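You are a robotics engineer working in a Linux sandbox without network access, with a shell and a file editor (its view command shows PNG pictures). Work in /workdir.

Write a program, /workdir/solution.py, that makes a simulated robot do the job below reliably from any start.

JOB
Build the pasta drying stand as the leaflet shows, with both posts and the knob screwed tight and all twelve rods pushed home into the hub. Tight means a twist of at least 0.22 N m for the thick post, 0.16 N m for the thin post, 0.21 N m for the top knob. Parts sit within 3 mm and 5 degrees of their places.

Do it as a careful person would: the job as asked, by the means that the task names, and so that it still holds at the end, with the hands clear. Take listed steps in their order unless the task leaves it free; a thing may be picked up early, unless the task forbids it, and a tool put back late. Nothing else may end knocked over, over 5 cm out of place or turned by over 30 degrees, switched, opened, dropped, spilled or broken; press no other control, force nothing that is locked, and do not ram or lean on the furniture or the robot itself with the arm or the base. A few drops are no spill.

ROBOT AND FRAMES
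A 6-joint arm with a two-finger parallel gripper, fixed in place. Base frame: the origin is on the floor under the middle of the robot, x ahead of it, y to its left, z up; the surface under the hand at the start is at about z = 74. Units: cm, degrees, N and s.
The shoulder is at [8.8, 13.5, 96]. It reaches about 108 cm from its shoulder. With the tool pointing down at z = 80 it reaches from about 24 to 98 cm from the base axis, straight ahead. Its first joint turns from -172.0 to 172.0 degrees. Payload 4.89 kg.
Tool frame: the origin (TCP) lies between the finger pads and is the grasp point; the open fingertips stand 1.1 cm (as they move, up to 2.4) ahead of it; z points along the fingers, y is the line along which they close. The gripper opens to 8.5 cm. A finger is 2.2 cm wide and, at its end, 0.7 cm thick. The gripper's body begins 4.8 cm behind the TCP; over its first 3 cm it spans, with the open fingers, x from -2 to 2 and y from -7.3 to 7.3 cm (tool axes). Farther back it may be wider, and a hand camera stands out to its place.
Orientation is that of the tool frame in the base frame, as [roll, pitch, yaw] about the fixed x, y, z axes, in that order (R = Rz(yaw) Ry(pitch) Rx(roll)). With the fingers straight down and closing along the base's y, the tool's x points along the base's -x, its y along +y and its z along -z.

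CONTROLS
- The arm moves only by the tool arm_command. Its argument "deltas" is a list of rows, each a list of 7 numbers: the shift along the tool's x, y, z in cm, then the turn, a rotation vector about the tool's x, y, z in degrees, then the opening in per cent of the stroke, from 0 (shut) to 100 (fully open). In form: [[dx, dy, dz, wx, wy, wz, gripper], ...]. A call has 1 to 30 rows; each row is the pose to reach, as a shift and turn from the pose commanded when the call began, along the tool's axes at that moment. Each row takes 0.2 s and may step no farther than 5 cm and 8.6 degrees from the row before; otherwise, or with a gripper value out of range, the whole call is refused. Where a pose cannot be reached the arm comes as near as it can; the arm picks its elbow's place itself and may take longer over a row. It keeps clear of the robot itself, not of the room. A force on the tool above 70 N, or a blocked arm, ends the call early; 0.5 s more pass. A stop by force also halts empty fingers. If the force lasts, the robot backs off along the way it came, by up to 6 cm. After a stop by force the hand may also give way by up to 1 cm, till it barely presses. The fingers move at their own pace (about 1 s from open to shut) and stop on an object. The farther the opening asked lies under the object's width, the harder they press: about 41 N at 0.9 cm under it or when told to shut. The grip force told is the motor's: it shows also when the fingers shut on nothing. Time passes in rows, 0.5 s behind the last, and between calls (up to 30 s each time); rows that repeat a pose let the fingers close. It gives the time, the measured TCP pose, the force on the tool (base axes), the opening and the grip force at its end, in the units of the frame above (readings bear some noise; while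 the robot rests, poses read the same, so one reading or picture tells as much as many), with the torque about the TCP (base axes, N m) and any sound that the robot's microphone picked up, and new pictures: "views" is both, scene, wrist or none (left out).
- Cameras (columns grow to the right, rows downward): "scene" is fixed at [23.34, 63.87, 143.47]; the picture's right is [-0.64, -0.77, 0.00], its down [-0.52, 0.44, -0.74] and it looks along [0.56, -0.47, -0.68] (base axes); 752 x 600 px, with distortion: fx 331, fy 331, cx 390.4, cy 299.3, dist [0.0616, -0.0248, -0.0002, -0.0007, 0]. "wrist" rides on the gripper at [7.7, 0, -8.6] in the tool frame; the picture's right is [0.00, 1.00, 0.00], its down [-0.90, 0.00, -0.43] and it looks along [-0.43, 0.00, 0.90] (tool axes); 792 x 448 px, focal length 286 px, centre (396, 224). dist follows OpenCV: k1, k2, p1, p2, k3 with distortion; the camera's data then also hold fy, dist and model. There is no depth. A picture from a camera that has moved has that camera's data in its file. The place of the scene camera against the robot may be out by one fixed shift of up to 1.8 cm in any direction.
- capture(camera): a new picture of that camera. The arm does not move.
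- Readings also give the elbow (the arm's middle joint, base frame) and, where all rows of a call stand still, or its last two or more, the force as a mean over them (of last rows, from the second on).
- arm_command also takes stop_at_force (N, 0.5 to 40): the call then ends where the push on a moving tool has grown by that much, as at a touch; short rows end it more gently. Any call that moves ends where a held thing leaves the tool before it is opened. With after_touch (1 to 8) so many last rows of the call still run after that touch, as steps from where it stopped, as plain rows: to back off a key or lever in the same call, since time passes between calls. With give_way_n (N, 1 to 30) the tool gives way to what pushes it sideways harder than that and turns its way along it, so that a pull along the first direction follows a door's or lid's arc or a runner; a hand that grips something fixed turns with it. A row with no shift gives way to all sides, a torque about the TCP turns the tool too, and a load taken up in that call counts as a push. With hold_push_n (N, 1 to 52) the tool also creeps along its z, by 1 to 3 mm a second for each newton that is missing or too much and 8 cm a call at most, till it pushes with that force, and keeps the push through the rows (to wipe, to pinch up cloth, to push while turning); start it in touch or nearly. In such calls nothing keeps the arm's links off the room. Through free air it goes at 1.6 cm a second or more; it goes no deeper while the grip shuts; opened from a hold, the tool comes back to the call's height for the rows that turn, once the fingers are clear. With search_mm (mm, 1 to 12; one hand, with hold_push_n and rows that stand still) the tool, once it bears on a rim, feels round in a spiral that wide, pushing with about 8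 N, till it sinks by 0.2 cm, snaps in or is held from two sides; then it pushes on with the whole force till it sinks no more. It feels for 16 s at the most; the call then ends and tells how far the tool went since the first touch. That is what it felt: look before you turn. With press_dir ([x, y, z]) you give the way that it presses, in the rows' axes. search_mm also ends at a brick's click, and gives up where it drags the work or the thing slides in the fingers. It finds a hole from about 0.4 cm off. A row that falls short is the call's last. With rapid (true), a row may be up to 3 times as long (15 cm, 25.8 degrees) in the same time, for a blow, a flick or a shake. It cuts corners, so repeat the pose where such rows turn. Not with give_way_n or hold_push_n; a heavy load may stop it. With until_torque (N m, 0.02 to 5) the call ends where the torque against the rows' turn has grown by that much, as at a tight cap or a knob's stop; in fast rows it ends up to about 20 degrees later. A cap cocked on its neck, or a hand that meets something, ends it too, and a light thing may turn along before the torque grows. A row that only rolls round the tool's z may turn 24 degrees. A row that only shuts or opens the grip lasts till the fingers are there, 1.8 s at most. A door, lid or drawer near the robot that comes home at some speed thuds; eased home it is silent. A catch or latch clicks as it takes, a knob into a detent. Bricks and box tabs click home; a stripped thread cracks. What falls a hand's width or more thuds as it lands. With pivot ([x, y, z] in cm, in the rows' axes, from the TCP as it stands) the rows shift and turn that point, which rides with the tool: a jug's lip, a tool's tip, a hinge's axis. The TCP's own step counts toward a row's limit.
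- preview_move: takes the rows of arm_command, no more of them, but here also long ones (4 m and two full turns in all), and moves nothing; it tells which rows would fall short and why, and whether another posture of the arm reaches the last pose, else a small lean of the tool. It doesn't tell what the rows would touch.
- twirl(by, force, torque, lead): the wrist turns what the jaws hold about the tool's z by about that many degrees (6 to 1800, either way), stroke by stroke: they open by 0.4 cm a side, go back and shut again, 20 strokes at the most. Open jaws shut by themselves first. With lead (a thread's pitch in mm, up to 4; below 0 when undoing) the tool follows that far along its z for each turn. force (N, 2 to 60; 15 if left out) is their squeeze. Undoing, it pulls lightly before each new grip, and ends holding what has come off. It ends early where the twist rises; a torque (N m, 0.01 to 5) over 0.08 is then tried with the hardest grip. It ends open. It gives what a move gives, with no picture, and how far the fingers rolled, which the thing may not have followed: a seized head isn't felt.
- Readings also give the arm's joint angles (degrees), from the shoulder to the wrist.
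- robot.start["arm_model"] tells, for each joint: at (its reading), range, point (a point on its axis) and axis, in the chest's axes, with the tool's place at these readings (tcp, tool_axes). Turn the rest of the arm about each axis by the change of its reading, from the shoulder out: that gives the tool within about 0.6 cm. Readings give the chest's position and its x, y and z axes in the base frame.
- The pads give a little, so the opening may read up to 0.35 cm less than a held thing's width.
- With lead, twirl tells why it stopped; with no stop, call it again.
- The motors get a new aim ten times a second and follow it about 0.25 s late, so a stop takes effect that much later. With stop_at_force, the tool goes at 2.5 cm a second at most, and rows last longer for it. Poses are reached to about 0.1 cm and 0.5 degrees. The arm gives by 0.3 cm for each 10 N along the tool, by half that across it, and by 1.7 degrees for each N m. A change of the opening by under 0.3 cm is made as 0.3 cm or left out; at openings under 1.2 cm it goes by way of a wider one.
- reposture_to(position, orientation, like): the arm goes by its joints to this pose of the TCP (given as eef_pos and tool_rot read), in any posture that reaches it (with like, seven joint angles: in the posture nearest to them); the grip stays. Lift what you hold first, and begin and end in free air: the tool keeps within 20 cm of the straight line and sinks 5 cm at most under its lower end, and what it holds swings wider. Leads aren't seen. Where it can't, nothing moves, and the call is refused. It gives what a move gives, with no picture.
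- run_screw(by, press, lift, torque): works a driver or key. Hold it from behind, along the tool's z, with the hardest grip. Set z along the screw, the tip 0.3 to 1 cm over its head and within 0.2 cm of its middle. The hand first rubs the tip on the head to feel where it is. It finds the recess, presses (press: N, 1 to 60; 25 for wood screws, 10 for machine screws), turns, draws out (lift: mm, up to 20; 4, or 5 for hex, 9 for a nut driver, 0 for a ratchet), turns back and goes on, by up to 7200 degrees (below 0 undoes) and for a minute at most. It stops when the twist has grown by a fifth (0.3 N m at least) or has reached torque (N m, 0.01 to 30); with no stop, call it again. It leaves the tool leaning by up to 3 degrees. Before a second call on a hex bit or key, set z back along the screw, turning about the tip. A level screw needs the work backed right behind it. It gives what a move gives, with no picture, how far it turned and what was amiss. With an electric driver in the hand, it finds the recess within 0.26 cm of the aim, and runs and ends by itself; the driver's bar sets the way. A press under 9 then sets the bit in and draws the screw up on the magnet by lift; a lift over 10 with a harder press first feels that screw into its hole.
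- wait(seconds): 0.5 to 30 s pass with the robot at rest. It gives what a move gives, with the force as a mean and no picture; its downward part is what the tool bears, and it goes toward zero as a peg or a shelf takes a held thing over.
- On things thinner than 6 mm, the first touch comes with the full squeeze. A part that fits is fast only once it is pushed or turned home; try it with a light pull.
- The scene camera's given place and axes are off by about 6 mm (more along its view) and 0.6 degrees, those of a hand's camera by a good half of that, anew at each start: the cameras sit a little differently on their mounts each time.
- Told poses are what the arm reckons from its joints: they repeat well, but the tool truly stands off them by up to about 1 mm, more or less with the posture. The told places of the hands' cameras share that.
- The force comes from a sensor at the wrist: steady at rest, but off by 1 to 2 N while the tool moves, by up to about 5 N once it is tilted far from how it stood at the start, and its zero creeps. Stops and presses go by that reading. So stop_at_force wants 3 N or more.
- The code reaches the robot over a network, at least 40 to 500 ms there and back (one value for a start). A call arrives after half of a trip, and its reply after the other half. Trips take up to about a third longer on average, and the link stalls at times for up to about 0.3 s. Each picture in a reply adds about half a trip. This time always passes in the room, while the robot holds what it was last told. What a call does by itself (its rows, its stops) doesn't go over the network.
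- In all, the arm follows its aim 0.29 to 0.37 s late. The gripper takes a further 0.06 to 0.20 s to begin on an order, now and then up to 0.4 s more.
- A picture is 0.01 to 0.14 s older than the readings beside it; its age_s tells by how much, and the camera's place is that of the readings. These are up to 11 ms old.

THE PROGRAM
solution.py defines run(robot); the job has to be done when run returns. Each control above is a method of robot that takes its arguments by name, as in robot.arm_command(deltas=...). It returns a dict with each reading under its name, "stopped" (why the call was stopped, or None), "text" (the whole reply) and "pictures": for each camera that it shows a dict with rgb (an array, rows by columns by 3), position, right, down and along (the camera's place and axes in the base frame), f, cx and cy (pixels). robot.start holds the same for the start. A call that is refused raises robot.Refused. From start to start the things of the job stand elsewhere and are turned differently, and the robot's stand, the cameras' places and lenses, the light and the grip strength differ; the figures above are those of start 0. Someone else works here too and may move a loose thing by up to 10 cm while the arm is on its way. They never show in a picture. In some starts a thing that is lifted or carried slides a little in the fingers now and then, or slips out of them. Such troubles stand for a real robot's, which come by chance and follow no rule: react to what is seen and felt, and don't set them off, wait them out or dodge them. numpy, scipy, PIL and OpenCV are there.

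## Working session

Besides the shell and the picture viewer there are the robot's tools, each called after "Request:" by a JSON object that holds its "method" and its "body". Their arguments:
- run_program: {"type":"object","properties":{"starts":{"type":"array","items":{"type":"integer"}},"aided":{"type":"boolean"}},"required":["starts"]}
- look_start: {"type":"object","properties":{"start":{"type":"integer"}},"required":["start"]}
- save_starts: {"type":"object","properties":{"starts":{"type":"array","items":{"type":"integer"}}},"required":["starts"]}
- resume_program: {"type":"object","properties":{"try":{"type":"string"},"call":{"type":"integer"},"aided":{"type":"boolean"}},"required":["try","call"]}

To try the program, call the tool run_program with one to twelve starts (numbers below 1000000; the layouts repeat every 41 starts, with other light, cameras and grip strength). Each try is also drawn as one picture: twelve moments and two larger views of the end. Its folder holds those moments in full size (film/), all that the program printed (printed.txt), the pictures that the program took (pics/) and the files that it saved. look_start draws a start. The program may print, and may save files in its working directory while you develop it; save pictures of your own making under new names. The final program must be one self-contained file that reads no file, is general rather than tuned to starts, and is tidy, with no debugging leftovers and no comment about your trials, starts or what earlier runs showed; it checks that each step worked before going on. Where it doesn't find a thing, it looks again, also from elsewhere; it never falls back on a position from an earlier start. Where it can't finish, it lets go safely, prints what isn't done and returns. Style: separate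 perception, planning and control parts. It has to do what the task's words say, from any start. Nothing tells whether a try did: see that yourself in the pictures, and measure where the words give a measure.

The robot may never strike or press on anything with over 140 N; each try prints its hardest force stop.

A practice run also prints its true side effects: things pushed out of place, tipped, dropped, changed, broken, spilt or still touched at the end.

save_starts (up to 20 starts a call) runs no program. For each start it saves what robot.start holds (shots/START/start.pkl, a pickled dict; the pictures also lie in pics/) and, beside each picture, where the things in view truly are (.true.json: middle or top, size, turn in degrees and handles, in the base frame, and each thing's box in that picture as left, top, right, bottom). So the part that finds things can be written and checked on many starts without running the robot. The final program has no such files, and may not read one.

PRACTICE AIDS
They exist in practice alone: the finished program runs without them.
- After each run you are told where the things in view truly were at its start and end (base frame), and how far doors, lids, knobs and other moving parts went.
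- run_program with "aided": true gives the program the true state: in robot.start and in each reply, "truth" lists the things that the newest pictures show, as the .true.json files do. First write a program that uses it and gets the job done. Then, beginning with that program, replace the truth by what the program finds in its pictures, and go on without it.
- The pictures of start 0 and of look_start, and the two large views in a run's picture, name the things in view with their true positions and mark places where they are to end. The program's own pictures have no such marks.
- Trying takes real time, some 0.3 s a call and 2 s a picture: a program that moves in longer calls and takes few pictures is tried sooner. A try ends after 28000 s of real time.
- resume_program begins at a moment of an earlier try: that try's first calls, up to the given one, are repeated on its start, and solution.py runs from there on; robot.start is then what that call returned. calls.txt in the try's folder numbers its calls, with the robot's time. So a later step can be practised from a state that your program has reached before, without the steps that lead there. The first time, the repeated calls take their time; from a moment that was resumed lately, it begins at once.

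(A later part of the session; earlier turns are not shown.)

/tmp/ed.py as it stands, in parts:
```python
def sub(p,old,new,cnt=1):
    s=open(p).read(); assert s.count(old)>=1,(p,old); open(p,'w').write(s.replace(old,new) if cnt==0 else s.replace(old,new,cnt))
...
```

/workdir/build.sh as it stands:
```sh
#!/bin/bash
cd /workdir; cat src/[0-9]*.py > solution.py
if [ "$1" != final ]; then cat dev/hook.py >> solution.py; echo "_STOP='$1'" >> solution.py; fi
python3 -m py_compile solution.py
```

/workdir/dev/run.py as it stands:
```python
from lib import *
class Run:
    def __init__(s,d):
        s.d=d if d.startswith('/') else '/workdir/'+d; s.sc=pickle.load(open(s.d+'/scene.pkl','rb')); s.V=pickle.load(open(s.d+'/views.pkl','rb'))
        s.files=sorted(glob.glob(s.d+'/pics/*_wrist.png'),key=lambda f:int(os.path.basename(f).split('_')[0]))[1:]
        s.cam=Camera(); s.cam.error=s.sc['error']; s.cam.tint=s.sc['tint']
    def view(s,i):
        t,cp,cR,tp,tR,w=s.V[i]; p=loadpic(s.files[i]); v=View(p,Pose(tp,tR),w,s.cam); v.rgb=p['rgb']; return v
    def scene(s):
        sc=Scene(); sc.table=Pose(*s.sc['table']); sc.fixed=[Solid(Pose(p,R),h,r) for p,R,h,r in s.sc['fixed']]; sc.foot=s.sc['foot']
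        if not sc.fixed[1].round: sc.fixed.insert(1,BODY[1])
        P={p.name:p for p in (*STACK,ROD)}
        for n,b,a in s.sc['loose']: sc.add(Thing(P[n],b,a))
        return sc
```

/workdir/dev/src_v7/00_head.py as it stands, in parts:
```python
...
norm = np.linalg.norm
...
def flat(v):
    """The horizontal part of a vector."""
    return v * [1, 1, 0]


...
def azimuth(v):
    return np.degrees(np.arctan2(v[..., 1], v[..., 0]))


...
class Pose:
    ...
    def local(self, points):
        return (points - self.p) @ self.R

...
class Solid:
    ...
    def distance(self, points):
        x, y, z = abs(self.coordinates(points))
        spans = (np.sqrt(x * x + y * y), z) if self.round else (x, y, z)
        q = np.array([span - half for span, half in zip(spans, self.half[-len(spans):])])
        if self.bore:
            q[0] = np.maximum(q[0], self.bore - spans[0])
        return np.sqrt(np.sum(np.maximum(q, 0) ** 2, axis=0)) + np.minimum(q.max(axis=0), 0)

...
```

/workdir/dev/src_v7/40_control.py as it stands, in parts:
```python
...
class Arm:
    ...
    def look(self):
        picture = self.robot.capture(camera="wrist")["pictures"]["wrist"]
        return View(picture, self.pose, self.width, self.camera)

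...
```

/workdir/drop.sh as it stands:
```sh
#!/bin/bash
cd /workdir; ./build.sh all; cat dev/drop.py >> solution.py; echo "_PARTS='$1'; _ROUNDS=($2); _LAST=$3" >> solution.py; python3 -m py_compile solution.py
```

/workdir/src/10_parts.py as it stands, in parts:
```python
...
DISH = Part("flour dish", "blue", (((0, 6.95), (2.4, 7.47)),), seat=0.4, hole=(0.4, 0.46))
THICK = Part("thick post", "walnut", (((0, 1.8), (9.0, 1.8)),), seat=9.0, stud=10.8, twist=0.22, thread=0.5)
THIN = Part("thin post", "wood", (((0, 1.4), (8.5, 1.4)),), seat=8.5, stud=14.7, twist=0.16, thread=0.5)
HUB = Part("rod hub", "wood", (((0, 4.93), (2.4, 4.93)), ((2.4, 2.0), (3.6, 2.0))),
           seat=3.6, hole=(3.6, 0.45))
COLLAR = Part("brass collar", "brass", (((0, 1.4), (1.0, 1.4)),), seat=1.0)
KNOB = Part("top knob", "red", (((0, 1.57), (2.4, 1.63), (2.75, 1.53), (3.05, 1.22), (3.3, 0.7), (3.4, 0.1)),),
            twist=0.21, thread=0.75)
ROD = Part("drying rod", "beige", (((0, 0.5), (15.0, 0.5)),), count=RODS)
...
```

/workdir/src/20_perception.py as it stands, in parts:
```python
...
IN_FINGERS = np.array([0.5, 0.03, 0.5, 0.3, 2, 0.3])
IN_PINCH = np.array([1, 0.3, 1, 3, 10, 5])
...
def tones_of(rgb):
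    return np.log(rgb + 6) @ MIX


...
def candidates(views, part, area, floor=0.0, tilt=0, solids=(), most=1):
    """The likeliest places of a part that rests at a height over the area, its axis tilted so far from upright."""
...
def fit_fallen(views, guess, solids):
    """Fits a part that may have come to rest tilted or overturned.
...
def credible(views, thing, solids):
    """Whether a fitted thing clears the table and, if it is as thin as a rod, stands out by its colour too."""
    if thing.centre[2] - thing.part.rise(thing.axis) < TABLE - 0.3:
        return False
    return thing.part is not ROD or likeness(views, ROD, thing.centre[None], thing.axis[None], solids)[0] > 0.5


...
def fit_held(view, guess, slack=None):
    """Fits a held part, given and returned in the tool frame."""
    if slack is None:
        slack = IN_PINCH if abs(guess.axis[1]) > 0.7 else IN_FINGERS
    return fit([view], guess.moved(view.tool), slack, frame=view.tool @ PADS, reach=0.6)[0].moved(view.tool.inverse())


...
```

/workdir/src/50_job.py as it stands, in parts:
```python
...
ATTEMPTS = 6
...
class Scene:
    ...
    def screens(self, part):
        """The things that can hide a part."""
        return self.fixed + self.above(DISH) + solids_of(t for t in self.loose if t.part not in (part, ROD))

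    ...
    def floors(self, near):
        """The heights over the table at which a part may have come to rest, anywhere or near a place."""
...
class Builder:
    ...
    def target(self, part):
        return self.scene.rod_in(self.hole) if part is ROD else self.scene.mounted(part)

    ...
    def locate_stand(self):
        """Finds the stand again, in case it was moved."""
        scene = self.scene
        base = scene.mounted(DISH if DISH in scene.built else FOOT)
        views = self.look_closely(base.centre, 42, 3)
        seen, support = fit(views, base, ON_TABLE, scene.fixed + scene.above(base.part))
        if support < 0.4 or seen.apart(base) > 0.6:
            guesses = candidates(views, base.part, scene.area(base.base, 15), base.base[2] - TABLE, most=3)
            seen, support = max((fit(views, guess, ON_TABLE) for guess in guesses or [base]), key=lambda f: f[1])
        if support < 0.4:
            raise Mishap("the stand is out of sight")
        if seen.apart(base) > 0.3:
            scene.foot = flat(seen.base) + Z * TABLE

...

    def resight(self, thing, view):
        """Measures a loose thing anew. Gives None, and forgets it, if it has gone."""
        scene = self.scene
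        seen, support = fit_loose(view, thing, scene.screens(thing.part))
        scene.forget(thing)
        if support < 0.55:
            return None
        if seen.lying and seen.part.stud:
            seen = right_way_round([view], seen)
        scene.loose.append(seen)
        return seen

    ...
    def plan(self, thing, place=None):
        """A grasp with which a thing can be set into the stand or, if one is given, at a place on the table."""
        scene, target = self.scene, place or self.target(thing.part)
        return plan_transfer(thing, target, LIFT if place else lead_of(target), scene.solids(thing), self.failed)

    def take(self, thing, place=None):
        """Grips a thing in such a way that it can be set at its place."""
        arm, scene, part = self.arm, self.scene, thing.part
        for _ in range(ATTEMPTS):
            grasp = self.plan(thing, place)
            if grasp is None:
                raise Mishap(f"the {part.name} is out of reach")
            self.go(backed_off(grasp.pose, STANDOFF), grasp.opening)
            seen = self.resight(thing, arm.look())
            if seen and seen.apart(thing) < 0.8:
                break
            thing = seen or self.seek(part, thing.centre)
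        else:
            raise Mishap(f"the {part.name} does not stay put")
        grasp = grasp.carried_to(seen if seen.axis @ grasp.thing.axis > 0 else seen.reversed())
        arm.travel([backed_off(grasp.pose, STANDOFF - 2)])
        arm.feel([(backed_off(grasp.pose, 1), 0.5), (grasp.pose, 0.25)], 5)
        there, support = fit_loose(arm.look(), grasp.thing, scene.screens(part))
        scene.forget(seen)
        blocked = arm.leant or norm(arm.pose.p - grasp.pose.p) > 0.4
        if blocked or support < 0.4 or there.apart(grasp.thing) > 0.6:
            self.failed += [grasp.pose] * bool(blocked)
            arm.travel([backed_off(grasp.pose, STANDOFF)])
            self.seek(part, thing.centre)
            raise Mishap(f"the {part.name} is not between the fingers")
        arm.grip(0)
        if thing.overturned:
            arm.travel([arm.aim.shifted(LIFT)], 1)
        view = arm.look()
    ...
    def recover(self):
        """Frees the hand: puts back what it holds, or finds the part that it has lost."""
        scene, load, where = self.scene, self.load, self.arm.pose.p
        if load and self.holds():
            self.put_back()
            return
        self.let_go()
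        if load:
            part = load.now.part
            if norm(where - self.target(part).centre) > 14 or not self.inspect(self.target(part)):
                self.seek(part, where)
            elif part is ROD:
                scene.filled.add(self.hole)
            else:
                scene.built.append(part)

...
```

View /tmp/a.png

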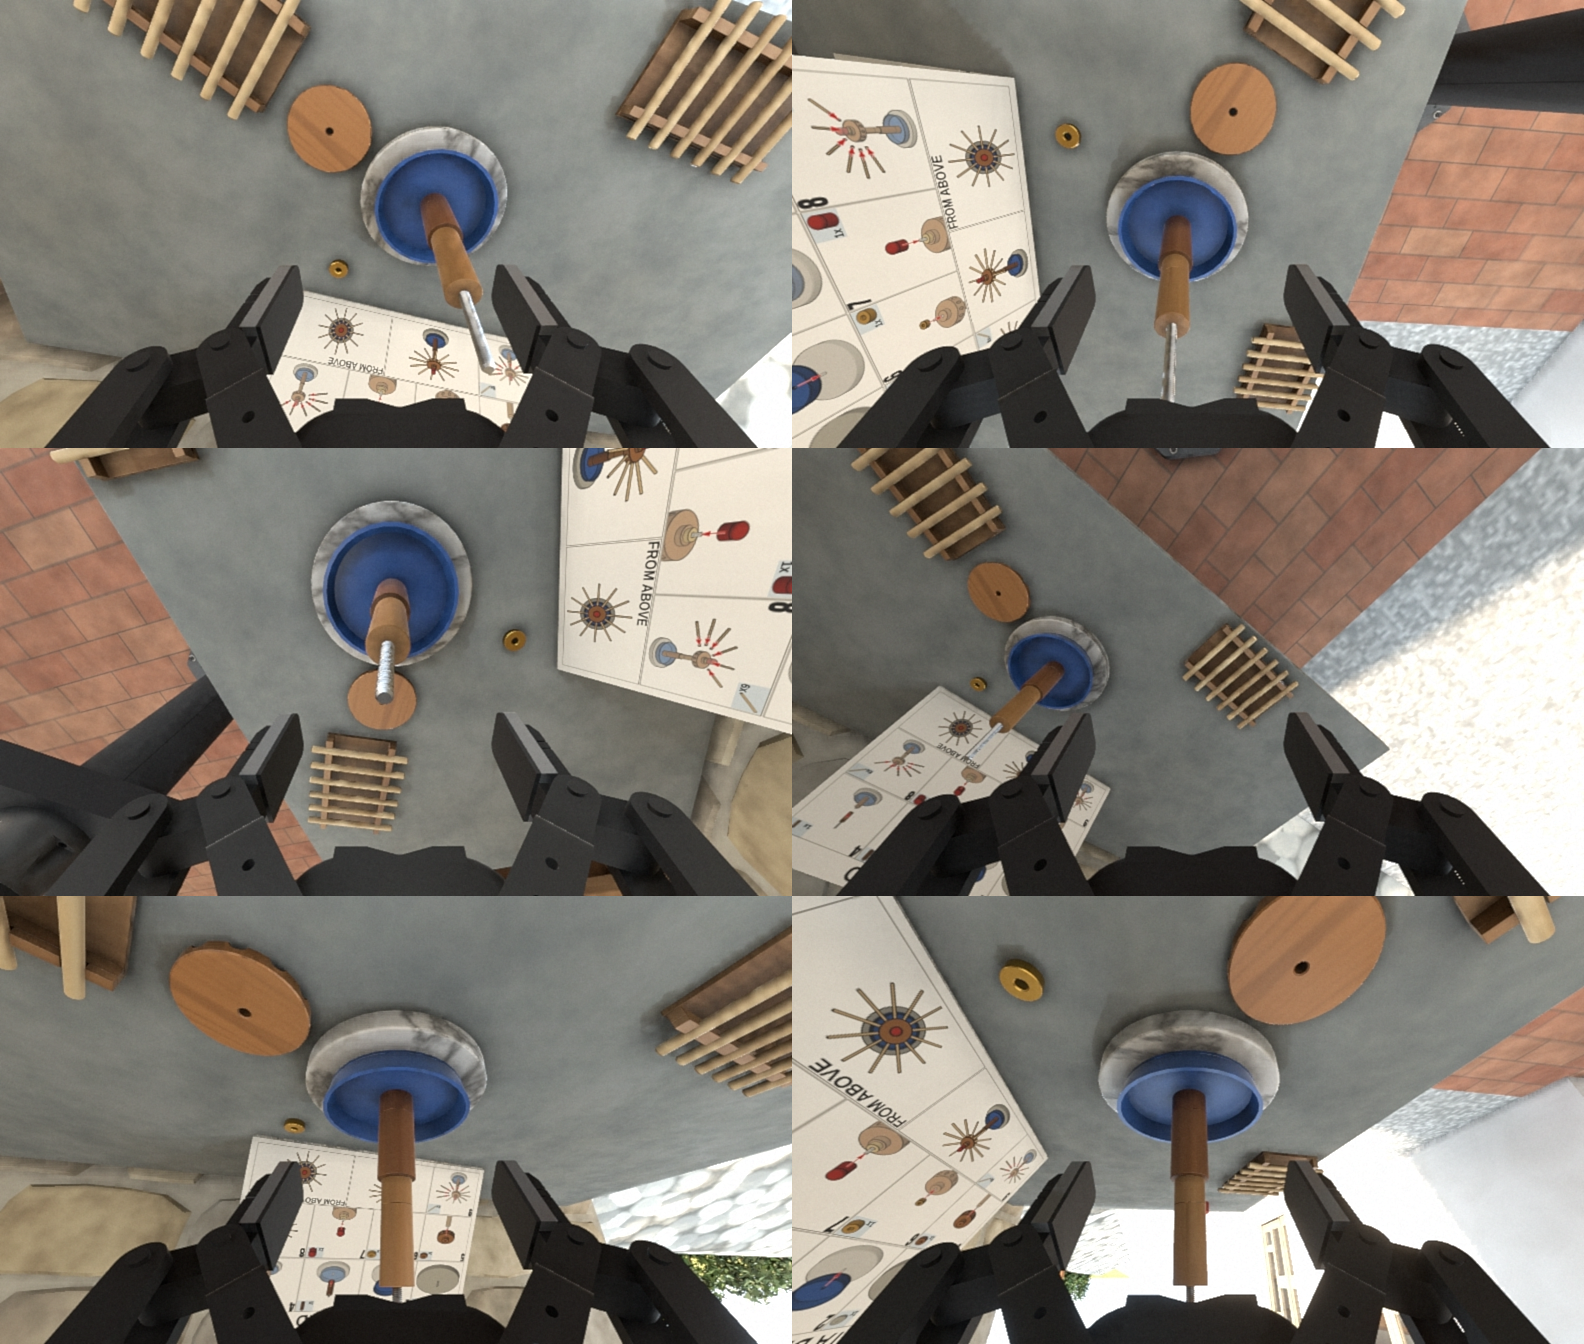

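```bash
cd /workdir/dev; awk '/## drop rod hub/{f=1} f' ../runs/044_start1/log.txt | grep fit_fallen | cut -c1-120 | sort -k9 -n | tail -5; cat > t14.py <<'E'
from run import *
r=Run('runs/044_start1'); sc=r.scene(); print(sc.foot)
sc.built+=[DISH,THICK,THIN]; sc.tight={THICK,THIN}; sc.loose=[t for t in sc.loose if t.part in (COLLAR,KNOB,ROD)]
vs=[r.view(i) for i in (66,67,68)]
for v,(u,w) in zip(vs,((345,120),(455,100),(400,262))):
    rgb=cv2.GaussianBlur(v.rgb.astype(np.float32),(0,0),2)
    print(tones_of(rgb)[w,u]-v.table,{k:int(s[w,u]) for k,s in v.shares.items() if s[w,u]>5},rgb[w,u],v.table)
area=sc.area(np.array([63.7,-33.8,0]),25)
for fl in sc.floors(sc.foot):
    g=candidates(vs,HUB,area,fl,0,sc.screens(HUB),2); print(fl,[t.centre for t in g])
    for t in g:
        k,s=fit_fallen(vs,t,sc.screens(HUB)); print('   ',k.centre,k.axis,s,credible(vs,k,sc.screens(HUB)))
cv2.imwrite('/tmp/a.png',np.hstack([v.shares['wood'] for v in vs[:2]]))
E
python3 t14.py
```

```text
  fit fit_fallen rod hub [53.79,-37.21,73.94] d [0.09,0.01,-0.59] ang 17.0 sup 0.92
  fit fit_fallen rod hub [53.77,-37.16,74.03] d [-0.15,-0.03,-1.17] ang 17.9 sup 0.44
  fit fit_fallen rod hub [53.45,-36.57,76.55] d [-0.26,-0.72,-3.25] ang 20.2 sup 0.20
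  fit fit_fallen rod hub [54.16,-36.63,79.42] d [0.45,-0.78,-0.38] ang 21.4 sup 0.19
  fit fit_fallen rod hub [53.77,-37.17,74.01] d [-0.02,-0.48,-1.18] ang 22.1 sup 0.67
[ 68.07 -30.77  74.  ]
[-0.06  0.35 -0.35] {'brass': 9, 'wood': 245, 'walnut': 245} [181.18 127.8   84.13] [ 4.94 -0.01 -0.05]
[ 0.    0.33 -0.32] {'brass': 8, 'wood': 245, 'walnut': 245} [182.44 131.02  88.88] [ 4.9  -0.01 -0.05]
[-0.07  0.32 -0.29] {'wood': 247, 'walnut': 248} [161.12 117.05  82.03] [ 4.88 -0.01 -0.05]
0 [array([ 54.2, -37.3,  75.2])]
    [ 53.78 -37.22  73.92] [ 0.03  0.01 -1.  ] 0.8600000000000001 False
1.6 [array([ 53.7, -37.3,  76.8])]
    [ 53.78 -37.22  73.92] [ 0.03  0.01 -1.  ] 0.8600000000000001 False
2.5999999999999943 [array([ 54.2, -37.3,  77.8])]
    [ 53.77 -37.22  73.88] [-0.02 -0.02 -1.  ] 0.8527272727272728 False
4.6 [array([ 53.7, -35.8,  79.8])]
    [ 53.7  -37.21  74.49] [ 0.33  0.02 -0.94] 0.6197153024911033 False
```

View /tmp/a.png

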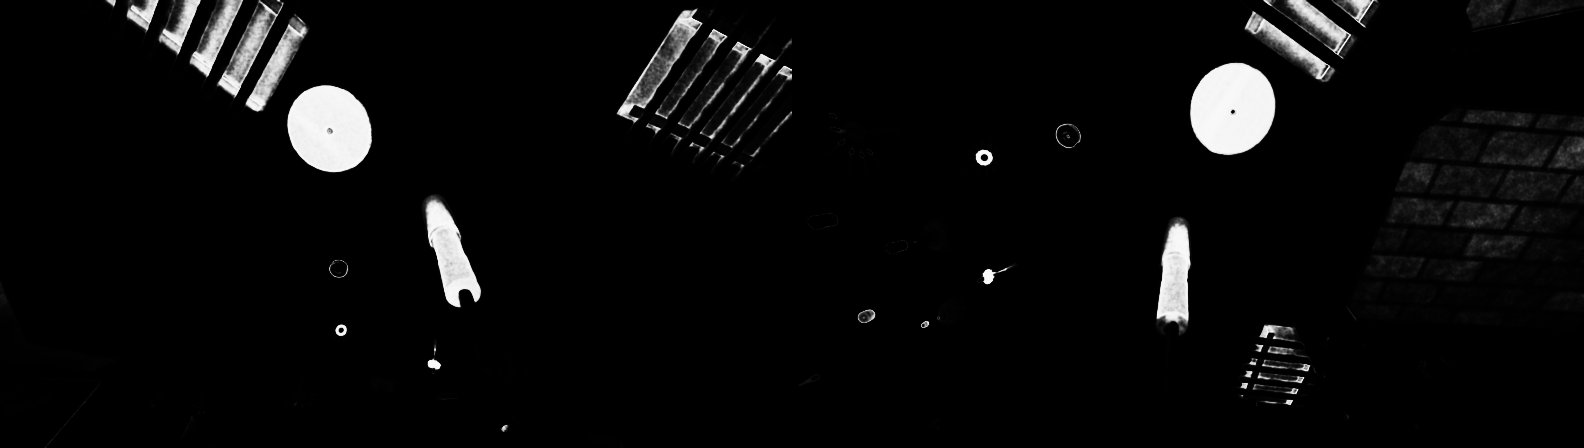

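```bash
cd /workdir; PYTHONPATH=dev python3 - <<'E'
from ed import *
sub('src/20_perception.py',"slack = IN_PINCH if abs(guess.axis[1]) > 0.7 else IN_FINGERS","slack = IN_PINCH if guess.part is DISH or abs(guess.axis[1]) > 0.7 else IN_FINGERS")
sub('src/50_job.py',"        if support < 0.55:\n            return None\n        if seen.lying","        if support < 0.4:\n            return None\n        if seen.lying")
sub('src/50_job.py',"if blocked or support < 0.4 or there","if blocked or support < 0.3 or there")
sub('src/50_job.py',"if norm(where - self.target(part).centre) > 14 or","if norm(flat(where - self.target(part).centre)) > 14 or")
E
awk '/## drop thick post/{f=1} f' runs/044_start6/log.txt | grep -v "fit_fallen\|^ c\|^ look" | cut -c1-150 | head -40
```

```text
## drop thick post [3.72,-5.39,12.13] [-0.51,-0.14,0.85]
!! put_on practice drop of the thick post
>> recover
>> inspect thick post
  fit fit_mounted thick post [43.09,-19.83,81.13] d [-0.,-0.,0.03] ang 0.0 sup 0.00
  fit fit_mounted thick post [43.07,-19.81,81.88] d [-0.02,0.02,-0.02] ang 0.0 sup 0.00
  fit fit_mounted thick post [43.11,-19.84,82.76] d [0.02,-0.01,0.06] ang 0.0 sup 0.00
  seat thick post [-0.,-0.,0.03] sup 0.00
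>> seek thick post 
## found thick post [-6.9,-22.22,3.01] [-0.75,0.66,0.] cpu 11
>> put_on thick post
>> shift thick post
>> take thick post thick post
  fit fit_loose thick post [35.82,-41.72,77.01] d [-0.37,0.33,0.] ang 0.0 sup 0.47
  fit fit_loose thick post [35.82,-41.72,77.01] d [0.53,-0.46,0.] ang 0.0 sup 0.47
  fit fit_loose thick post [37.15,-42.89,77.] d [0.06,-0.05,-0.] ang 0.1 sup 0.44
  loose resight thick post [35.82,-41.72,77.01] d [-0.37,0.33,0.] ang 0.0 sup 0.47 agr 0.39
>> seek thick post 
## found thick post [25.68,-24.25,1.8] [-0.68,-0.73,0.] cpu 38
  fit fit_loose thick post [68.71,-44.13,75.8] d [-0.07,-0.06,0.] ang 0.2 sup 0.96
  fit fit_loose thick post [68.71,-44.13,75.8] d [0.75,0.81,0.] ang 0.2 sup 0.96
  fit fit_loose thick post [69.3,-43.49,75.8] d [-0.29,-0.3,0.] ang 0.2 sup 0.65
  loose resight thick post [68.71,-44.13,75.8] d [-0.07,-0.06,0.] ang 0.2 sup 0.96 agr 0.97
  fit fit_loose thick post [68.64,-44.17,75.8] d [-0.06,-0.04,-0.] ang 0.2 sup 1.00
  fit fit_loose thick post [68.65,-44.17,75.8] d [0.76,0.84,-0.] ang 0.2 sup 0.99
  fit fit_loose thick post [68.97,-43.82,75.8] d [-0.55,-0.56,0.] ang 0.1 sup 0.67
  loose take thick post [68.64,-44.17,75.8] d [-0.06,-0.04,-0.] ang 0.2 sup 1.00 agr 1.00
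>> seek thick post 
## found thick post [25.56,-24.21,1.79] [-0.68,-0.74,-0.] cpu 4
!! take the thick post is not between the fingers
!! shift the thick post is not between the fingers
!! put_on the thick post is not between the fingers
>> recover
>> put_on thick post
>> shift thick post 
>> take thick post thick post
  fit fit_loose thick post [68.67,-44.14,75.79] d [0.02,-0.1,-0.] ang 0.0 sup 0.95
  fit fit_loose thick post [68.27,-44.57,75.8] d [0.43,0.35,0.] ang 0.0 sup 0.69
  fit fit_loose thick post [69.09,-43.67,75.8] d [-0.37,-0.52,0.] ang 0.1 sup 0.63
  loose resight thick post [68.67,-44.14,75.79] d [0.02,-0.1,-0.] ang 0.0 sup 0.95 agr 0.97
```

```bash
cd /workdir; PYTHONPATH=dev python3 - <<'E'
from ed import *
sub('src/50_job.py',"        if support < 0.4:\n            return None\n        if seen.lying","        if support < least:\n            return None\n        if seen.lying")
sub('src/50_job.py','''    def resight(self, thing, view):
        """Measures a loose thing anew. Gives None, and forgets it, if it has gone."""''','''    def resight(self, thing, view, least):
        """Measures a loose thing anew. Gives None, and forgets it, if it has less support than the least."""''')
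sub('src/50_job.py','''        for _ in range(ATTEMPTS):
            grasp = self.plan(thing, place)''','''        for least in (0.55, 0.55, 0.45, 0.35, 0.35, 0.35):     # each search that finds it again adds to the trust
            grasp = self.plan(thing, place)''')
sub('src/50_job.py',"seen = self.resight(thing, arm.look())","seen = self.resight(thing, arm.look(), least)")
E
awk '/## drop thick post/{f=1} f' runs/044_start6/log.txt | grep "take/feel\|^!!" | cut -c1-330 | head -12; cd dev;  cat > t14.py <<'E'
from run import *
r=Run('runs/044_start6'); sc=r.scene(); print(sc.foot, sc.table.p, azimuth(sc.table.R[:,0]))
p=np.array([68.64,-44.17,75.8])
print([round(float(s.distance(p)),1) for s in sc.fixed], sc.table.local(p))
E
python3 t14.py
```

```text
!! put_on practice drop of the thick post
 c59 t268 take/feel 16 [66.86,-45.16,77.92] e [0.,0.,0.] er [0.,0.,0.] q7 86 F [-0.9,-0.2,0.7] Tz 0.07 w 5.38 0.1 stopped in row 16: the force on the tool changed 
!! take the thick post is not between the fingers
!! shift the thick post is not between the fingers
!! put_on the thick post is not between the fingers
 c68 t316 take/feel 16 [69.4,-42.36,77.76] e [0.,0.,0.] er [0.,0.,0.] q7 89 F [-0.8,-0.4,0.2] Tz 0.07 w 5.38 0.0 stopped in row 16: the force on the tool changed 
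!! take the thick post is not between the fingers
!! shift the thick post is not between the fingers
!! put_on the thick post is not between the fingers
 c77 t364 take/feel 17 [66.28,-45.78,77.9] e [0.,0.,0.] er [0.,0.,0.] q7 76 F [-1.5,-1.4,-0.3] Tz 0.09 w 5.38 0.1 stopped in row 17: the force on the tool changed 
 c86 t388 take/feel 16 [66.69,-16.06,76.65] e [0.04,0.02,-0.03] er [-0.2,0.2,0.] q7 19 F [0.4,1.2,0.7] Tz 0.15 w 5.5 0.1  
 c132 t505 take/feel 17 [48.25,-60.11,84.11] e [0.07,-0.02,-0.01] er [-0.1,0.1,0.2] q7 -5 F [-0.2,-0.1,0.9] Tz 0.03 w 4.52 0.0  
[ 43.09 -19.83  74.  ] [ 62.35 -32.81  74.  ] -44.31103082648194
[63.6, 80.3, 23.6, 2.9, 17.1] [12.44 -3.74  1.8 ]
```

```bash
cd /workdir; ./drop.sh "flour dish,thick post,thin post,rod hub,brass collar,top knob" "" 0; tail -2 solution.py; awk 'length>120' src/*.py
```

```text
Builder.persist=persist
_PARTS='flour dish,thick post,thin post,rod hub,brass collar,top knob'; _ROUNDS=(); _LAST=0
```

Request:
{"method": "run_program", "body": {"starts": [26,10,33,6,1,5,17,30]}}

```text
start 26: the program ran to its end; ended at 827 s after 348 calls; force stops 0; side effects: none; picture: runs/045_start26/film.png
truly, at the start (base frame, cm): marble foot middle [69.0, -29.9, 76.2], turned -55.0 degrees; flour dish middle [99.9, -8.8, 75.2], turned -57.0 degrees; rod hub middle [71.2, -58.0, 75.8], turned 126.0 degrees; brass collar middle [61.4, -13.3, 74.5], turned -157.0 degrees; drying rod middle [89.1, 6.8, 76.1], turned -52.0 degrees; drying rod middle [86.6, 4.8, 76.1], turned -52.0 degrees; drying rod middle [84.0, 2.9, 76.1], turned -52.0 degrees; drying rod middle [81.5, 0.9, 76.1], turned -52.0 degrees; drying rod middle [79.0, -1.1, 76.1], turned -52.0 degrees; drying rod middle [76.5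, -3.1, 76.1], turned -52.0 degrees; drying rod middle [45.1, -35.3, 76.1], turned -51.0 degrees; drying rod middle [42.6, -37.3, 76.1], turned -51.0 degrees; drying rod middle [40.1, -39.3, 76.1], turned -51.0 degrees; drying rod middle [37.6, -41.3, 76.1], turned -51.0 degrees; drying rod middle [35.1, -43.3, 76.1], turned -51.0 degrees; drying rod middle [32.6, -45.3, 76.1], turned -51.0 degrees
truly, at the end (base frame, cm): marble foot middle [68.9, -29.8, 76.2], turned -56.0 degrees; flour dish middle [68.9, -29.8, 77.4], turned -81.0 degrees; rod hub middle [69.0, -29.9, 95.9], turned 146.0 degrees; brass collar middle [68.9, -29.8, 98.2], turned -159.0 degrees; drying rod middle [89.1, 6.8, 76.1], turned -52.0 degrees; drying rod middle [86.6, 4.8, 76.1], turned -52.0 degrees; drying rod middle [84.0, 2.9, 76.1], turned -52.0 degrees; drying rod middle [81.5, 0.9, 76.1], turned -52.0 degrees; drying rod middle [79.0, -1.1, 76.1], turned -52.0 degrees; drying rod middle [76.5, -3.1, 76.1], turned -52.0 degrees; drying rod middle [45.1, -35.3, 76.1], turned -51.0 degrees; drying rod middle [42.6, -37.3, 76.1], turned -51.0 degrees; drying rod middle [40.1, -39.3, 76.1], turned -51.0 degrees; drying rod middle [37.6, -41.3, 76.1], turned -51.0 degrees; drying rod middle [35.1, -43.3, 76.1], turned -51.0 degrees; drying rod middle [32.6, -45.3, 76.1], turned -51.0 degrees
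Trying again: practice drop of the flour dish.
Trying again: practice drop of the thick post.
The thick post is tight at 0.35 N m.
Trying again: practice drop of the thin post.
The thin post is tight at 0.29 N m.
Trying again: practice drop of the rod hub.
Trying again: practice drop of the brass collar.
Trying again: practice drop of the top knob.
The top knob is tight at 0.31 N m.
Not finished (practice ends). Left to do: 12 rods not home.

start 10: the program ran to its end; ended at 898 s after 412 calls; force stops 0; side effects: none; picture: runs/045_start10/film.png
truly, at the start (base frame, cm): marble foot middle [66.6, -32.9, 76.2], turned -160.0 degrees; flour dish middle [102.3, -21.9, 75.2], turned -81.0 degrees; rod hub middle [53.6, -70.6, 75.8], turned 100.0 degrees; brass collar middle [77.9, -53.1, 74.5], turned 103.0 degrees; drying rod middle [86.1, 2.6, 76.1], turned -11.0 degrees; drying rod middle [85.5, -0.5, 76.1], turned -11.0 degrees; drying rod middle [84.9, -3.7, 76.1], turned -11.0 degrees; drying rod middle [84.3, -6.8, 76.1], turned -11.0 degrees; drying rod middle [83.6, -9.9, 76.1], turned -11.0 degrees; drying rod middle [83.0, -13.1, 76.1], turned -11.0 degrees; drying rod middle [47.6, -40.4, 76.1], turned -31.0 degrees; drying rod middle [45.9, -43.2, 76.1], turned -31.0 degrees; drying rod middle [44.3, -45.9, 76.1], turned -31.0 degrees; drying rod middle [42.6, -48.7, 76.1], turned -31.0 degrees; drying rod middle [41.0, -51.4, 76.1], turned -31.0 degrees; drying rod middle [39.3, -54.1, 76.1], turned -31.0 degrees
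truly, at the end (base frame, cm): marble foot middle [66.5, -32.9, 76.2], turned -159.0 degrees; flour dish middle [66.4, -32.9, 77.4], turned -98.0 degrees; rod hub middle [66.5, -32.9, 95.9], turned 122.0 degrees; brass collar middle [66.5, -33.0, 98.2], turned 129.0 degrees; drying rod middle [86.1, 2.6, 76.1], turned -11.0 degrees; drying rod middle [85.5, -0.6, 76.1], turned -11.0 degrees; drying rod middle [84.9, -3.7, 76.1], turned -11.0 degrees; drying rod middle [84.2, -6.7, 76.1], turned -11.0 degrees; drying rod middle [83.5, -10.0, 76.1], turned -11.0 degrees; drying rod middle [83.0, -13.1, 76.1], turned -11.0 degrees; drying rod middle [47.6, -40.4, 76.1], turned -31.0 degrees; drying rod middle [44.6, -42.4, 76.1], turned -31.0 degrees; drying rod middle [41.5, -44.3, 76.1], turned -31.0 degrees; drying rod middle [42.6, -48.7, 76.1], turned -31.0 degrees; drying rod middle [41.0, -51.4, 76.1], turned -31.0 degrees; drying rod middle [39.3, -54.1, 76.1], turned -31.0 degrees
Trying again: the flour dish is not between the fingers.
Trying again: practice drop of the flour dish.
Trying again: practice drop of the thick post.
The thick post is tight at 0.46 N m.
Trying again: practice drop of the thin post.
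The thin post is tight at 0.22 N m.
Trying again: practice drop of the rod hub.
Trying again: practice drop of the brass collar.
Trying again: practice drop of the top knob.
Trying again: the top knob did not go over the stud.
Trying again: the top knob did not go over the stud.
Trying again: the top knob did not go over the stud.
Trying again: the top knob did not go over the stud.
Trying again: the top knob did not go over the stud.
Not finished (a step failed again and again). Left to do: top knob not on, 12 rods not home.

start 33: the program ran to its end; ended at 755 s after 374 calls; force stops 0; side effects: ps knob on the floor; picture: runs/045_start33/film.png
truly, at the start (base frame, cm): marble foot middle [71.8, -27.8, 76.2], turned -154.0 degrees; flour dish middle [99.1, -21.0, 75.2], turned -137.0 degrees; rod hub middle [50.0, -65.1, 75.8], turned -85.0 degrees; brass collar middle [76.3, -9.9, 74.5], turned 119.0 degrees; drying rod middle [95.4, 5.8, 76.1], turned -48.0 degrees; drying rod middle [93.0, 3.7, 76.1], turned -48.0 degrees; drying rod middle [90.6, 1.5, 76.1], turned -48.0 degrees; drying rod middle [88.2, -0.6, 76.1], turned -48.0 degrees; drying rod middle [85.8, -2.7, 76.1], turned -48.0 degrees; drying rod middle [83.4, -4.9, 76.1], turned -48.0 degrees; drying rod middle [46.6, -30.4, 76.1], turned -46.0 degrees; drying rod middle [44.4, -32.6, 76.1], turned -46.0 degrees; drying rod middle [42.1, -34.9, 76.1], turned -46.0 degrees; drying rod middle [39.8, -37.1, 76.1], turned -46.0 degrees; drying rod middle [37.5, -39.3, 76.1], turned -46.0 degrees; drying rod middle [35.2, -41.6, 76.1], turned -46.0 degrees
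truly, at the end (base frame, cm): marble foot middle [73.0, -33.8, 76.2], turned -156.0 degrees; flour dish middle [73.1, -33.8, 77.4], turned -143.0 degrees; rod hub middle [73.1, -33.9, 95.9], turned -53.0 degrees; brass collar middle [73.0, -33.8, 98.2], turned 117.0 degrees; drying rod middle [95.4, 5.8, 76.1], turned -48.0 degrees; drying rod middle [93.0, 3.7, 76.1], turned -48.0 degrees; drying rod middle [90.6, 1.5, 76.1], turned -48.0 degrees; drying rod middle [88.2, -0.6, 76.1], turned -48.0 degrees; drying rod middle [85.8, -2.7, 76.1], turned -48.0 degrees; drying rod middle [83.4, -4.9, 76.1], turned -48.0 degrees; drying rod middle [46.6, -30.4, 76.1], turned -46.0 degrees; drying rod middle [44.4, -32.6, 76.1], turned -46.0 degrees; drying rod middle [42.1, -34.9, 76.1], turned -46.0 degrees; drying rod middle [39.8, -37.1, 76.1], turned -46.0 degrees; drying rod middle [37.5, -39.3, 76.1], turned -46.0 degrees; drying rod middle [35.2, -41.6, 76.1], turned -46.0 degrees
Trying again: practice drop of the flour dish.
Trying again: the flour dish is not on the stand.
Trying again: practice drop of the thick post.
The thick post is tight at 0.31 N m.
Trying again: practice drop of the thin post.
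The thin post is tight at 0.38 N m.
Trying again: practice drop of the rod hub.
Trying again: practice drop of the brass collar.
Trying again: practice drop of the top knob.
Not finished (the top knob was not found). Left to do: top knob not on, 12 rods not home.

start 6: the program ran to its end; ended at 1068 s after 470 calls; force stops 0; side effects: none; picture: runs/045_start6/film.png
truly, at the start (base frame, cm): marble foot middle [42.9, -19.8, 76.2], turned -51.0 degrees; flour dish middle [89.7, -12.7, 75.2], turned -45.0 degrees; rod hub middle [33.6, -74.4, 75.8], turned 49.0 degrees; brass collar middle [65.6, -33.3, 74.5], turned -7.0 degrees; drying rod middle [77.5, 9.2, 76.1], turned -79.0 degrees; drying rod middle [74.4, 8.6, 76.1], turned -79.0 degrees; drying rod middle [71.2, 8.0, 76.1], turned -79.0 degrees; drying rod middle [68.1, 7.4, 76.1], turned -79.0 degrees; drying rod middle [65.0, 6.8, 76.1], turned -79.0 degrees; drying rod middle [61.8, 6.1, 76.1], turned -79.0 degrees; drying rod middle [38.1, -40.9, 76.1], turned -41.0 degrees; drying rod middle [36.0, -43.3, 76.1], turned -41.0 degrees; drying rod middle [33.9, -45.8, 76.1], turned -41.0 degrees; drying rod middle [31.8, -48.2, 76.1], turned -41.0 degrees; drying rod middle [29.6, -50.6, 76.1], turned -41.0 degrees; drying rod middle [27.5, -53.0, 76.1], turned -41.0 degrees
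truly, at the end (base frame, cm): marble foot middle [42.8, -19.7, 76.2], turned -52.0 degrees; flour dish middle [42.8, -19.7, 77.4], turned -81.0 degrees; rod hub middle [42.8, -19.7, 95.9], turned -40.0 degrees; brass collar middle [42.8, -19.8, 98.2], turned -113.0 degrees; drying rod middle [77.5, 9.2, 76.1], turned -79.0 degrees; drying rod middle [74.4, 8.6, 76.1], turned -79.0 degrees; drying rod middle [71.2, 8.0, 76.1], turned -79.0 degrees; drying rod middle [68.1, 7.4, 76.1], turned -79.0 degrees; drying rod middle [65.0, 6.8, 76.1], turned -79.0 degrees; drying rod middle [61.8, 6.1, 76.1], turned -79.0 degrees; drying rod middle [38.0, -41.1, 76.1], turned -42.0 degrees; drying rod middle [35.9, -43.5, 76.1], turned -42.0 degrees; drying rod middle [33.7, -45.9, 76.1], turned -42.0 degrees; drying rod middle [31.6, -48.3, 76.1], turned -42.0 degrees; drying rod middle [29.5, -50.7, 76.1], turned -42.0 degrees; drying rod middle [27.3, -53.1, 76.1], turned -42.0 degrees
Trying again: practice drop of the flour dish.
Trying again: practice drop of the thick post.
Trying again: a move was stopped: stopped in row 5: the held thing left the tool; the commanded pose is now the measured one.
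The thick post is tight at 0.30 N m.
Trying again: practice drop of the thin post.
The thin post is tight at 0.26 N m.
Trying again: practice drop of the rod hub.
Trying again: practice drop of the brass collar.
Trying again: practice drop of the top knob.
The top knob is tight at 0.39 N m.
Not finished (practice ends). Left to do: 12 rods not home.

start 1: the program ran to its end; ended at 757 s after 386 calls; force stops 0; side effects: ps knob on the floor; picture: runs/045_start1/film.png
truly, at the start (base frame, cm): marble foot middle [68.0, -30.7, 76.2], turned 36.0 degrees; flour dish middle [91.5, -8.5, 75.2], turned -148.0 degrees; rod hub middle [48.0, -59.2, 75.8], turned -69.0 degrees; brass collar middle [70.6, -48.0, 74.5], turned 46.0 degrees; drying rod middle [80.2, 9.0, 76.1], turned -50.0 degrees; drying rod middle [77.7, 6.9, 76.1], turned -50.0 degrees; drying rod middle [75.2, 4.9, 76.1], turned -50.0 degrees; drying rod middle [72.8, 2.8, 76.1], turned -50.0 degrees; drying rod middle [70.3, 0.8, 76.1], turned -50.0 degrees; drying rod middle [67.8, -1.2, 76.1], turned -50.0 degrees; drying rod middle [44.3, -38.6, 76.1], turned -70.0 degrees; drying rod middle [41.3, -39.7, 76.1], turned -70.0 degrees; drying rod middle [38.3, -40.8, 76.1], turned -70.0 degrees; drying rod middle [35.3, -41.9, 76.1], turned -70.0 degrees; drying rod middle [32.3, -43.0, 76.1], turned -70.0 degrees; drying rod middle [29.3, -44.1, 76.1], turned -70.0 degrees
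truly, at the end (base frame, cm): marble foot middle [68.1, -30.7, 76.2], turned 36.0 degrees; flour dish middle [68.1, -30.7, 77.4], turned 180.0 degrees; rod hub middle [68.0, -30.6, 95.9], turned -18.0 degrees; brass collar middle [68.1, -30.7, 98.2], turned 111.0 degrees; drying rod middle [80.2, 9.0, 76.1], turned -50.0 degrees; drying rod middle [77.7, 6.9, 76.1], turned -50.0 degrees; drying rod middle [75.2, 4.9, 76.1], turned -50.0 degrees; drying rod middle [72.8, 2.8, 76.1], turned -50.0 degrees; drying rod middle [70.3, 0.8, 76.1], turned -50.0 degrees; drying rod middle [67.8, -1.2, 76.1], turned -50.0 degrees; drying rod middle [44.3, -38.6, 76.1], turned -70.0 degrees; drying rod middle [41.3, -39.7, 76.1], turned -70.0 degrees; drying rod middle [38.3, -40.8, 76.1], turned -70.0 degrees; drying rod middle [35.3, -41.9, 76.1], turned -70.0 degrees; drying rod middle [32.3, -43.0, 76.1], turned -70.0 degrees; drying rod middle [29.3, -44.1, 76.1], turned -70.0 degrees
Trying again: practice drop of the flour dish.
Trying again: practice drop of the thick post.
The thick post is tight at 0.36 N m.
Trying again: practice drop of the thin post.
Trying again: a move was stopped: stopped in row 3: the held thing left the tool; the commanded pose is now the measured one.
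The thin post is tight at 0.30 N m.
Trying again: practice drop of the rod hub.
Trying again: practice drop of the brass collar.
Trying again: practice drop of the top knob.
Not finished (the top knob was not found). Left to do: top knob not on, 12 rods not home.

start 5: the program ran to its end; ended at 538 s after 263 calls; force stops 0; side effects: none; picture: runs/045_start5/film.png
truly, at the start (base frame, cm): marble foot middle [54.6, -35.4, 76.2], turned 77.0 degrees; flour dish middle [95.1, -23.3, 75.2], turned -143.0 degrees; rod hub middle [38.7, -73.7, 75.8], turned 86.0 degrees; brass collar middle [71.7, -20.9, 74.5], turned 81.0 degrees; drying rod middle [70.6, 1.4, 76.1], turned -29.0 degrees; drying rod middle [69.0, -1.5, 76.1], turned -29.0 degrees; drying rod middle [67.5, -4.3, 76.1], turned -29.0 degrees; drying rod middle [66.0, -7.1, 76.1], turned -29.0 degrees; drying rod middle [64.4, -9.9, 76.1], turned -29.0 degrees; drying rod middle [62.9, -12.7, 76.1], turned -29.0 degrees; drying rod middle [31.9, -39.0, 76.1], turned -27.0 degrees; drying rod middle [30.4, -41.8, 76.1], turned -27.0 degrees; drying rod middle [28.9, -44.6, 76.1], turned -27.0 degrees; drying rod middle [27.5, -47.5, 76.1], turned -27.0 degrees; drying rod middle [26.0, -50.3, 76.1], turned -27.0 degrees; drying rod middle [24.6, -53.2, 76.1], turned -27.0 degrees
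truly, at the end (base frame, cm): 
Trying again: practice drop of the flour dish.
Trying again: practice drop of the thick post.
The thick post is tight at 0.38 N m.
Trying again: practice drop of the thin post.
The thin post is tight at 0.28 N m.
Trying again: practice drop of the rod hub.
Not finished (the rod hub was not found). Left to do: rod hub not on, brass collar not on, top knob not on, 12 rods not home.

start 17: the program ran to its end; ended at 665 s after 326 calls; force stops 0; side effects: none; picture: runs/045_start17/film.png
truly, at the start (base frame, cm): marble foot middle [64.7, -20.7, 76.2], turned -152.0 degrees; flour dish middle [84.9, -6.7, 75.2], turned -141.0 degrees; rod hub middle [55.0, -53.3, 75.8], turned 135.0 degrees; brass collar middle [68.6, -0.1, 74.5], turned -39.0 degrees; drying rod middle [78.7, 23.7, 76.1], turned -38.0 degrees; drying rod middle [76.7, 21.2, 76.1], turned -38.0 degrees; drying rod middle [74.7, 18.7, 76.1], turned -38.0 degrees; drying rod middle [72.8, 16.2, 76.1], turned -38.0 degrees; drying rod middle [70.8, 13.7, 76.1], turned -38.0 degrees; drying rod middle [68.8, 11.1, 76.1], turned -38.0 degrees; drying rod middle [32.1, -25.1, 76.1], turned -19.0 degrees; drying rod middle [31.1, -28.1, 76.1], turned -19.0 degrees; drying rod middle [30.1, -31.1, 76.1], turned -19.0 degrees; drying rod middle [29.0, -34.2, 76.1], turned -19.0 degrees; drying rod middle [28.0, -37.2, 76.1], turned -19.0 degrees; drying rod middle [27.0, -40.2, 76.1], turned -19.0 degrees
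truly, at the end (base frame, cm): marble foot middle [65.4, -20.2, 76.2], turned -153.0 degrees; flour dish middle [65.4, -20.2, 77.4], turned -162.0 degrees; rod hub middle [65.4, -20.3, 95.9], turned 88.0 degrees; brass collar middle [65.3, -20.3, 98.2], turned -62.0 degrees; drying rod middle [78.7, 23.7, 76.1], turned -38.0 degrees; drying rod middle [76.7, 21.2, 76.1], turned -38.0 degrees; drying rod middle [74.7, 18.7, 76.1], turned -38.0 degrees; drying rod middle [72.8, 16.2, 76.1], turned -38.0 degrees; drying rod middle [70.8, 13.7, 76.1], turned -38.0 degrees; drying rod middle [68.8, 11.1, 76.1], turned -38.0 degrees; drying rod middle [32.1, -25.1, 76.1], turned -19.0 degrees; drying rod middle [31.1, -28.1, 76.1], turned -19.0 degrees; drying rod middle [30.1, -31.1, 76.1], turned -19.0 degrees; drying rod middle [29.0, -34.2, 76.1], turned -19.0 degrees; drying rod middle [28.0, -37.2, 76.1], turned -19.0 degrees; drying rod middle [27.0, -40.2, 76.1], turned -19.0 degrees
Trying again: practice drop of the flour dish.
Trying again: practice drop of the thick post.
The thick post is tight at 0.47 N m.
Trying again: practice drop of the thin post.
The thin post is tight at 0.34 N m.
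Trying again: the rod hub is not between the fingers.
Trying again: practice drop of the rod hub.
Trying again: practice drop of the brass collar.
Trying again: practice drop of the top knob.
Not finished (the top knob is out of reach). Left to do: top knob not on, 12 rods not home.

start 30: the program ran to its end; ended at 971 s after 432 calls; force stops 0; side effects: none; picture: runs/045_start30/film.png
truly, at the start (base frame, cm): marble foot middle [69.5, -19.1, 76.2], turned 45.0 degrees; flour dish middle [110.2, -12.7, 75.2], turned 50.0 degrees; rod hub middle [68.4, -65.4, 75.8], turned 122.0 degrees; brass collar middle [101.6, -27.6, 74.5], turned -155.0 degrees; drying rod middle [97.0, 11.4, 76.1], turned -48.0 degrees; drying rod middle [94.6, 9.2, 76.1], turned -48.0 degrees; drying rod middle [92.2, 7.1, 76.1], turned -48.0 degrees; drying rod middle [89.9, 4.9, 76.1], turned -48.0 degrees; drying rod middle [87.5, 2.8, 76.1], turned -48.0 degrees; drying rod middle [85.1, 0.6, 76.1], turned -48.0 degrees; drying rod middle [46.6, -34.8, 76.1], turned -6.0 degrees; drying rod middle [46.3, -38.0, 76.1], turned -6.0 degrees; drying rod middle [45.9, -41.2, 76.1], turned -6.0 degrees; drying rod middle [45.6, -44.4, 76.1], turned -6.0 degrees; drying rod middle [45.3, -47.6, 76.1], turned -6.0 degrees; drying rod middle [45.0, -50.8, 76.1], turned -6.0 degrees
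truly, at the end (base frame, cm): marble foot middle [69.4, -19.0, 76.2], turned 45.0 degrees; flour dish middle [69.4, -19.0, 77.4], turned 34.0 degrees; rod hub middle [69.5, -19.1, 95.9], turned 156.0 degrees; brass collar middle [69.5, -19.1, 98.2], turned 178.0 degrees; drying rod middle [97.0, 11.4, 76.1], turned -48.0 degrees; drying rod middle [94.6, 9.2, 76.1], turned -48.0 degrees; drying rod middle [92.2, 7.1, 76.1], turned -48.0 degrees; drying rod middle [89.9, 4.9, 76.1], turned -48.0 degrees; drying rod middle [87.5, 2.8, 76.1], turned -48.0 degrees; drying rod middle [85.1, 0.6, 76.1], turned -48.0 degrees; drying rod middle [46.6, -34.8, 76.1], turned -6.0 degrees; drying rod middle [46.3, -38.0, 76.1], turned -6.0 degrees; drying rod middle [45.9, -41.2, 76.1], turned -6.0 degrees; drying rod middle [45.6, -44.4, 76.1], turned -6.0 degrees; drying rod middle [45.3, -47.6, 76.1], turned -6.0 degrees; drying rod middle [45.0, -50.8, 76.1], turned -6.0 degrees
Trying again: practice drop of the flour dish.
Trying again: practice drop of the thick post.
The thick post is tight at 0.34 N m.
Trying again: practice drop of the thin post.
The thin post is tight at 0.28 N m.
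Trying again: practice drop of the rod hub.
Trying again: practice drop of the brass collar.
Trying again: practice drop of the top knob.
The top knob is tight at 0.46 N m.
Not finished (practice ends). Left to do: 12 rods not home.
```

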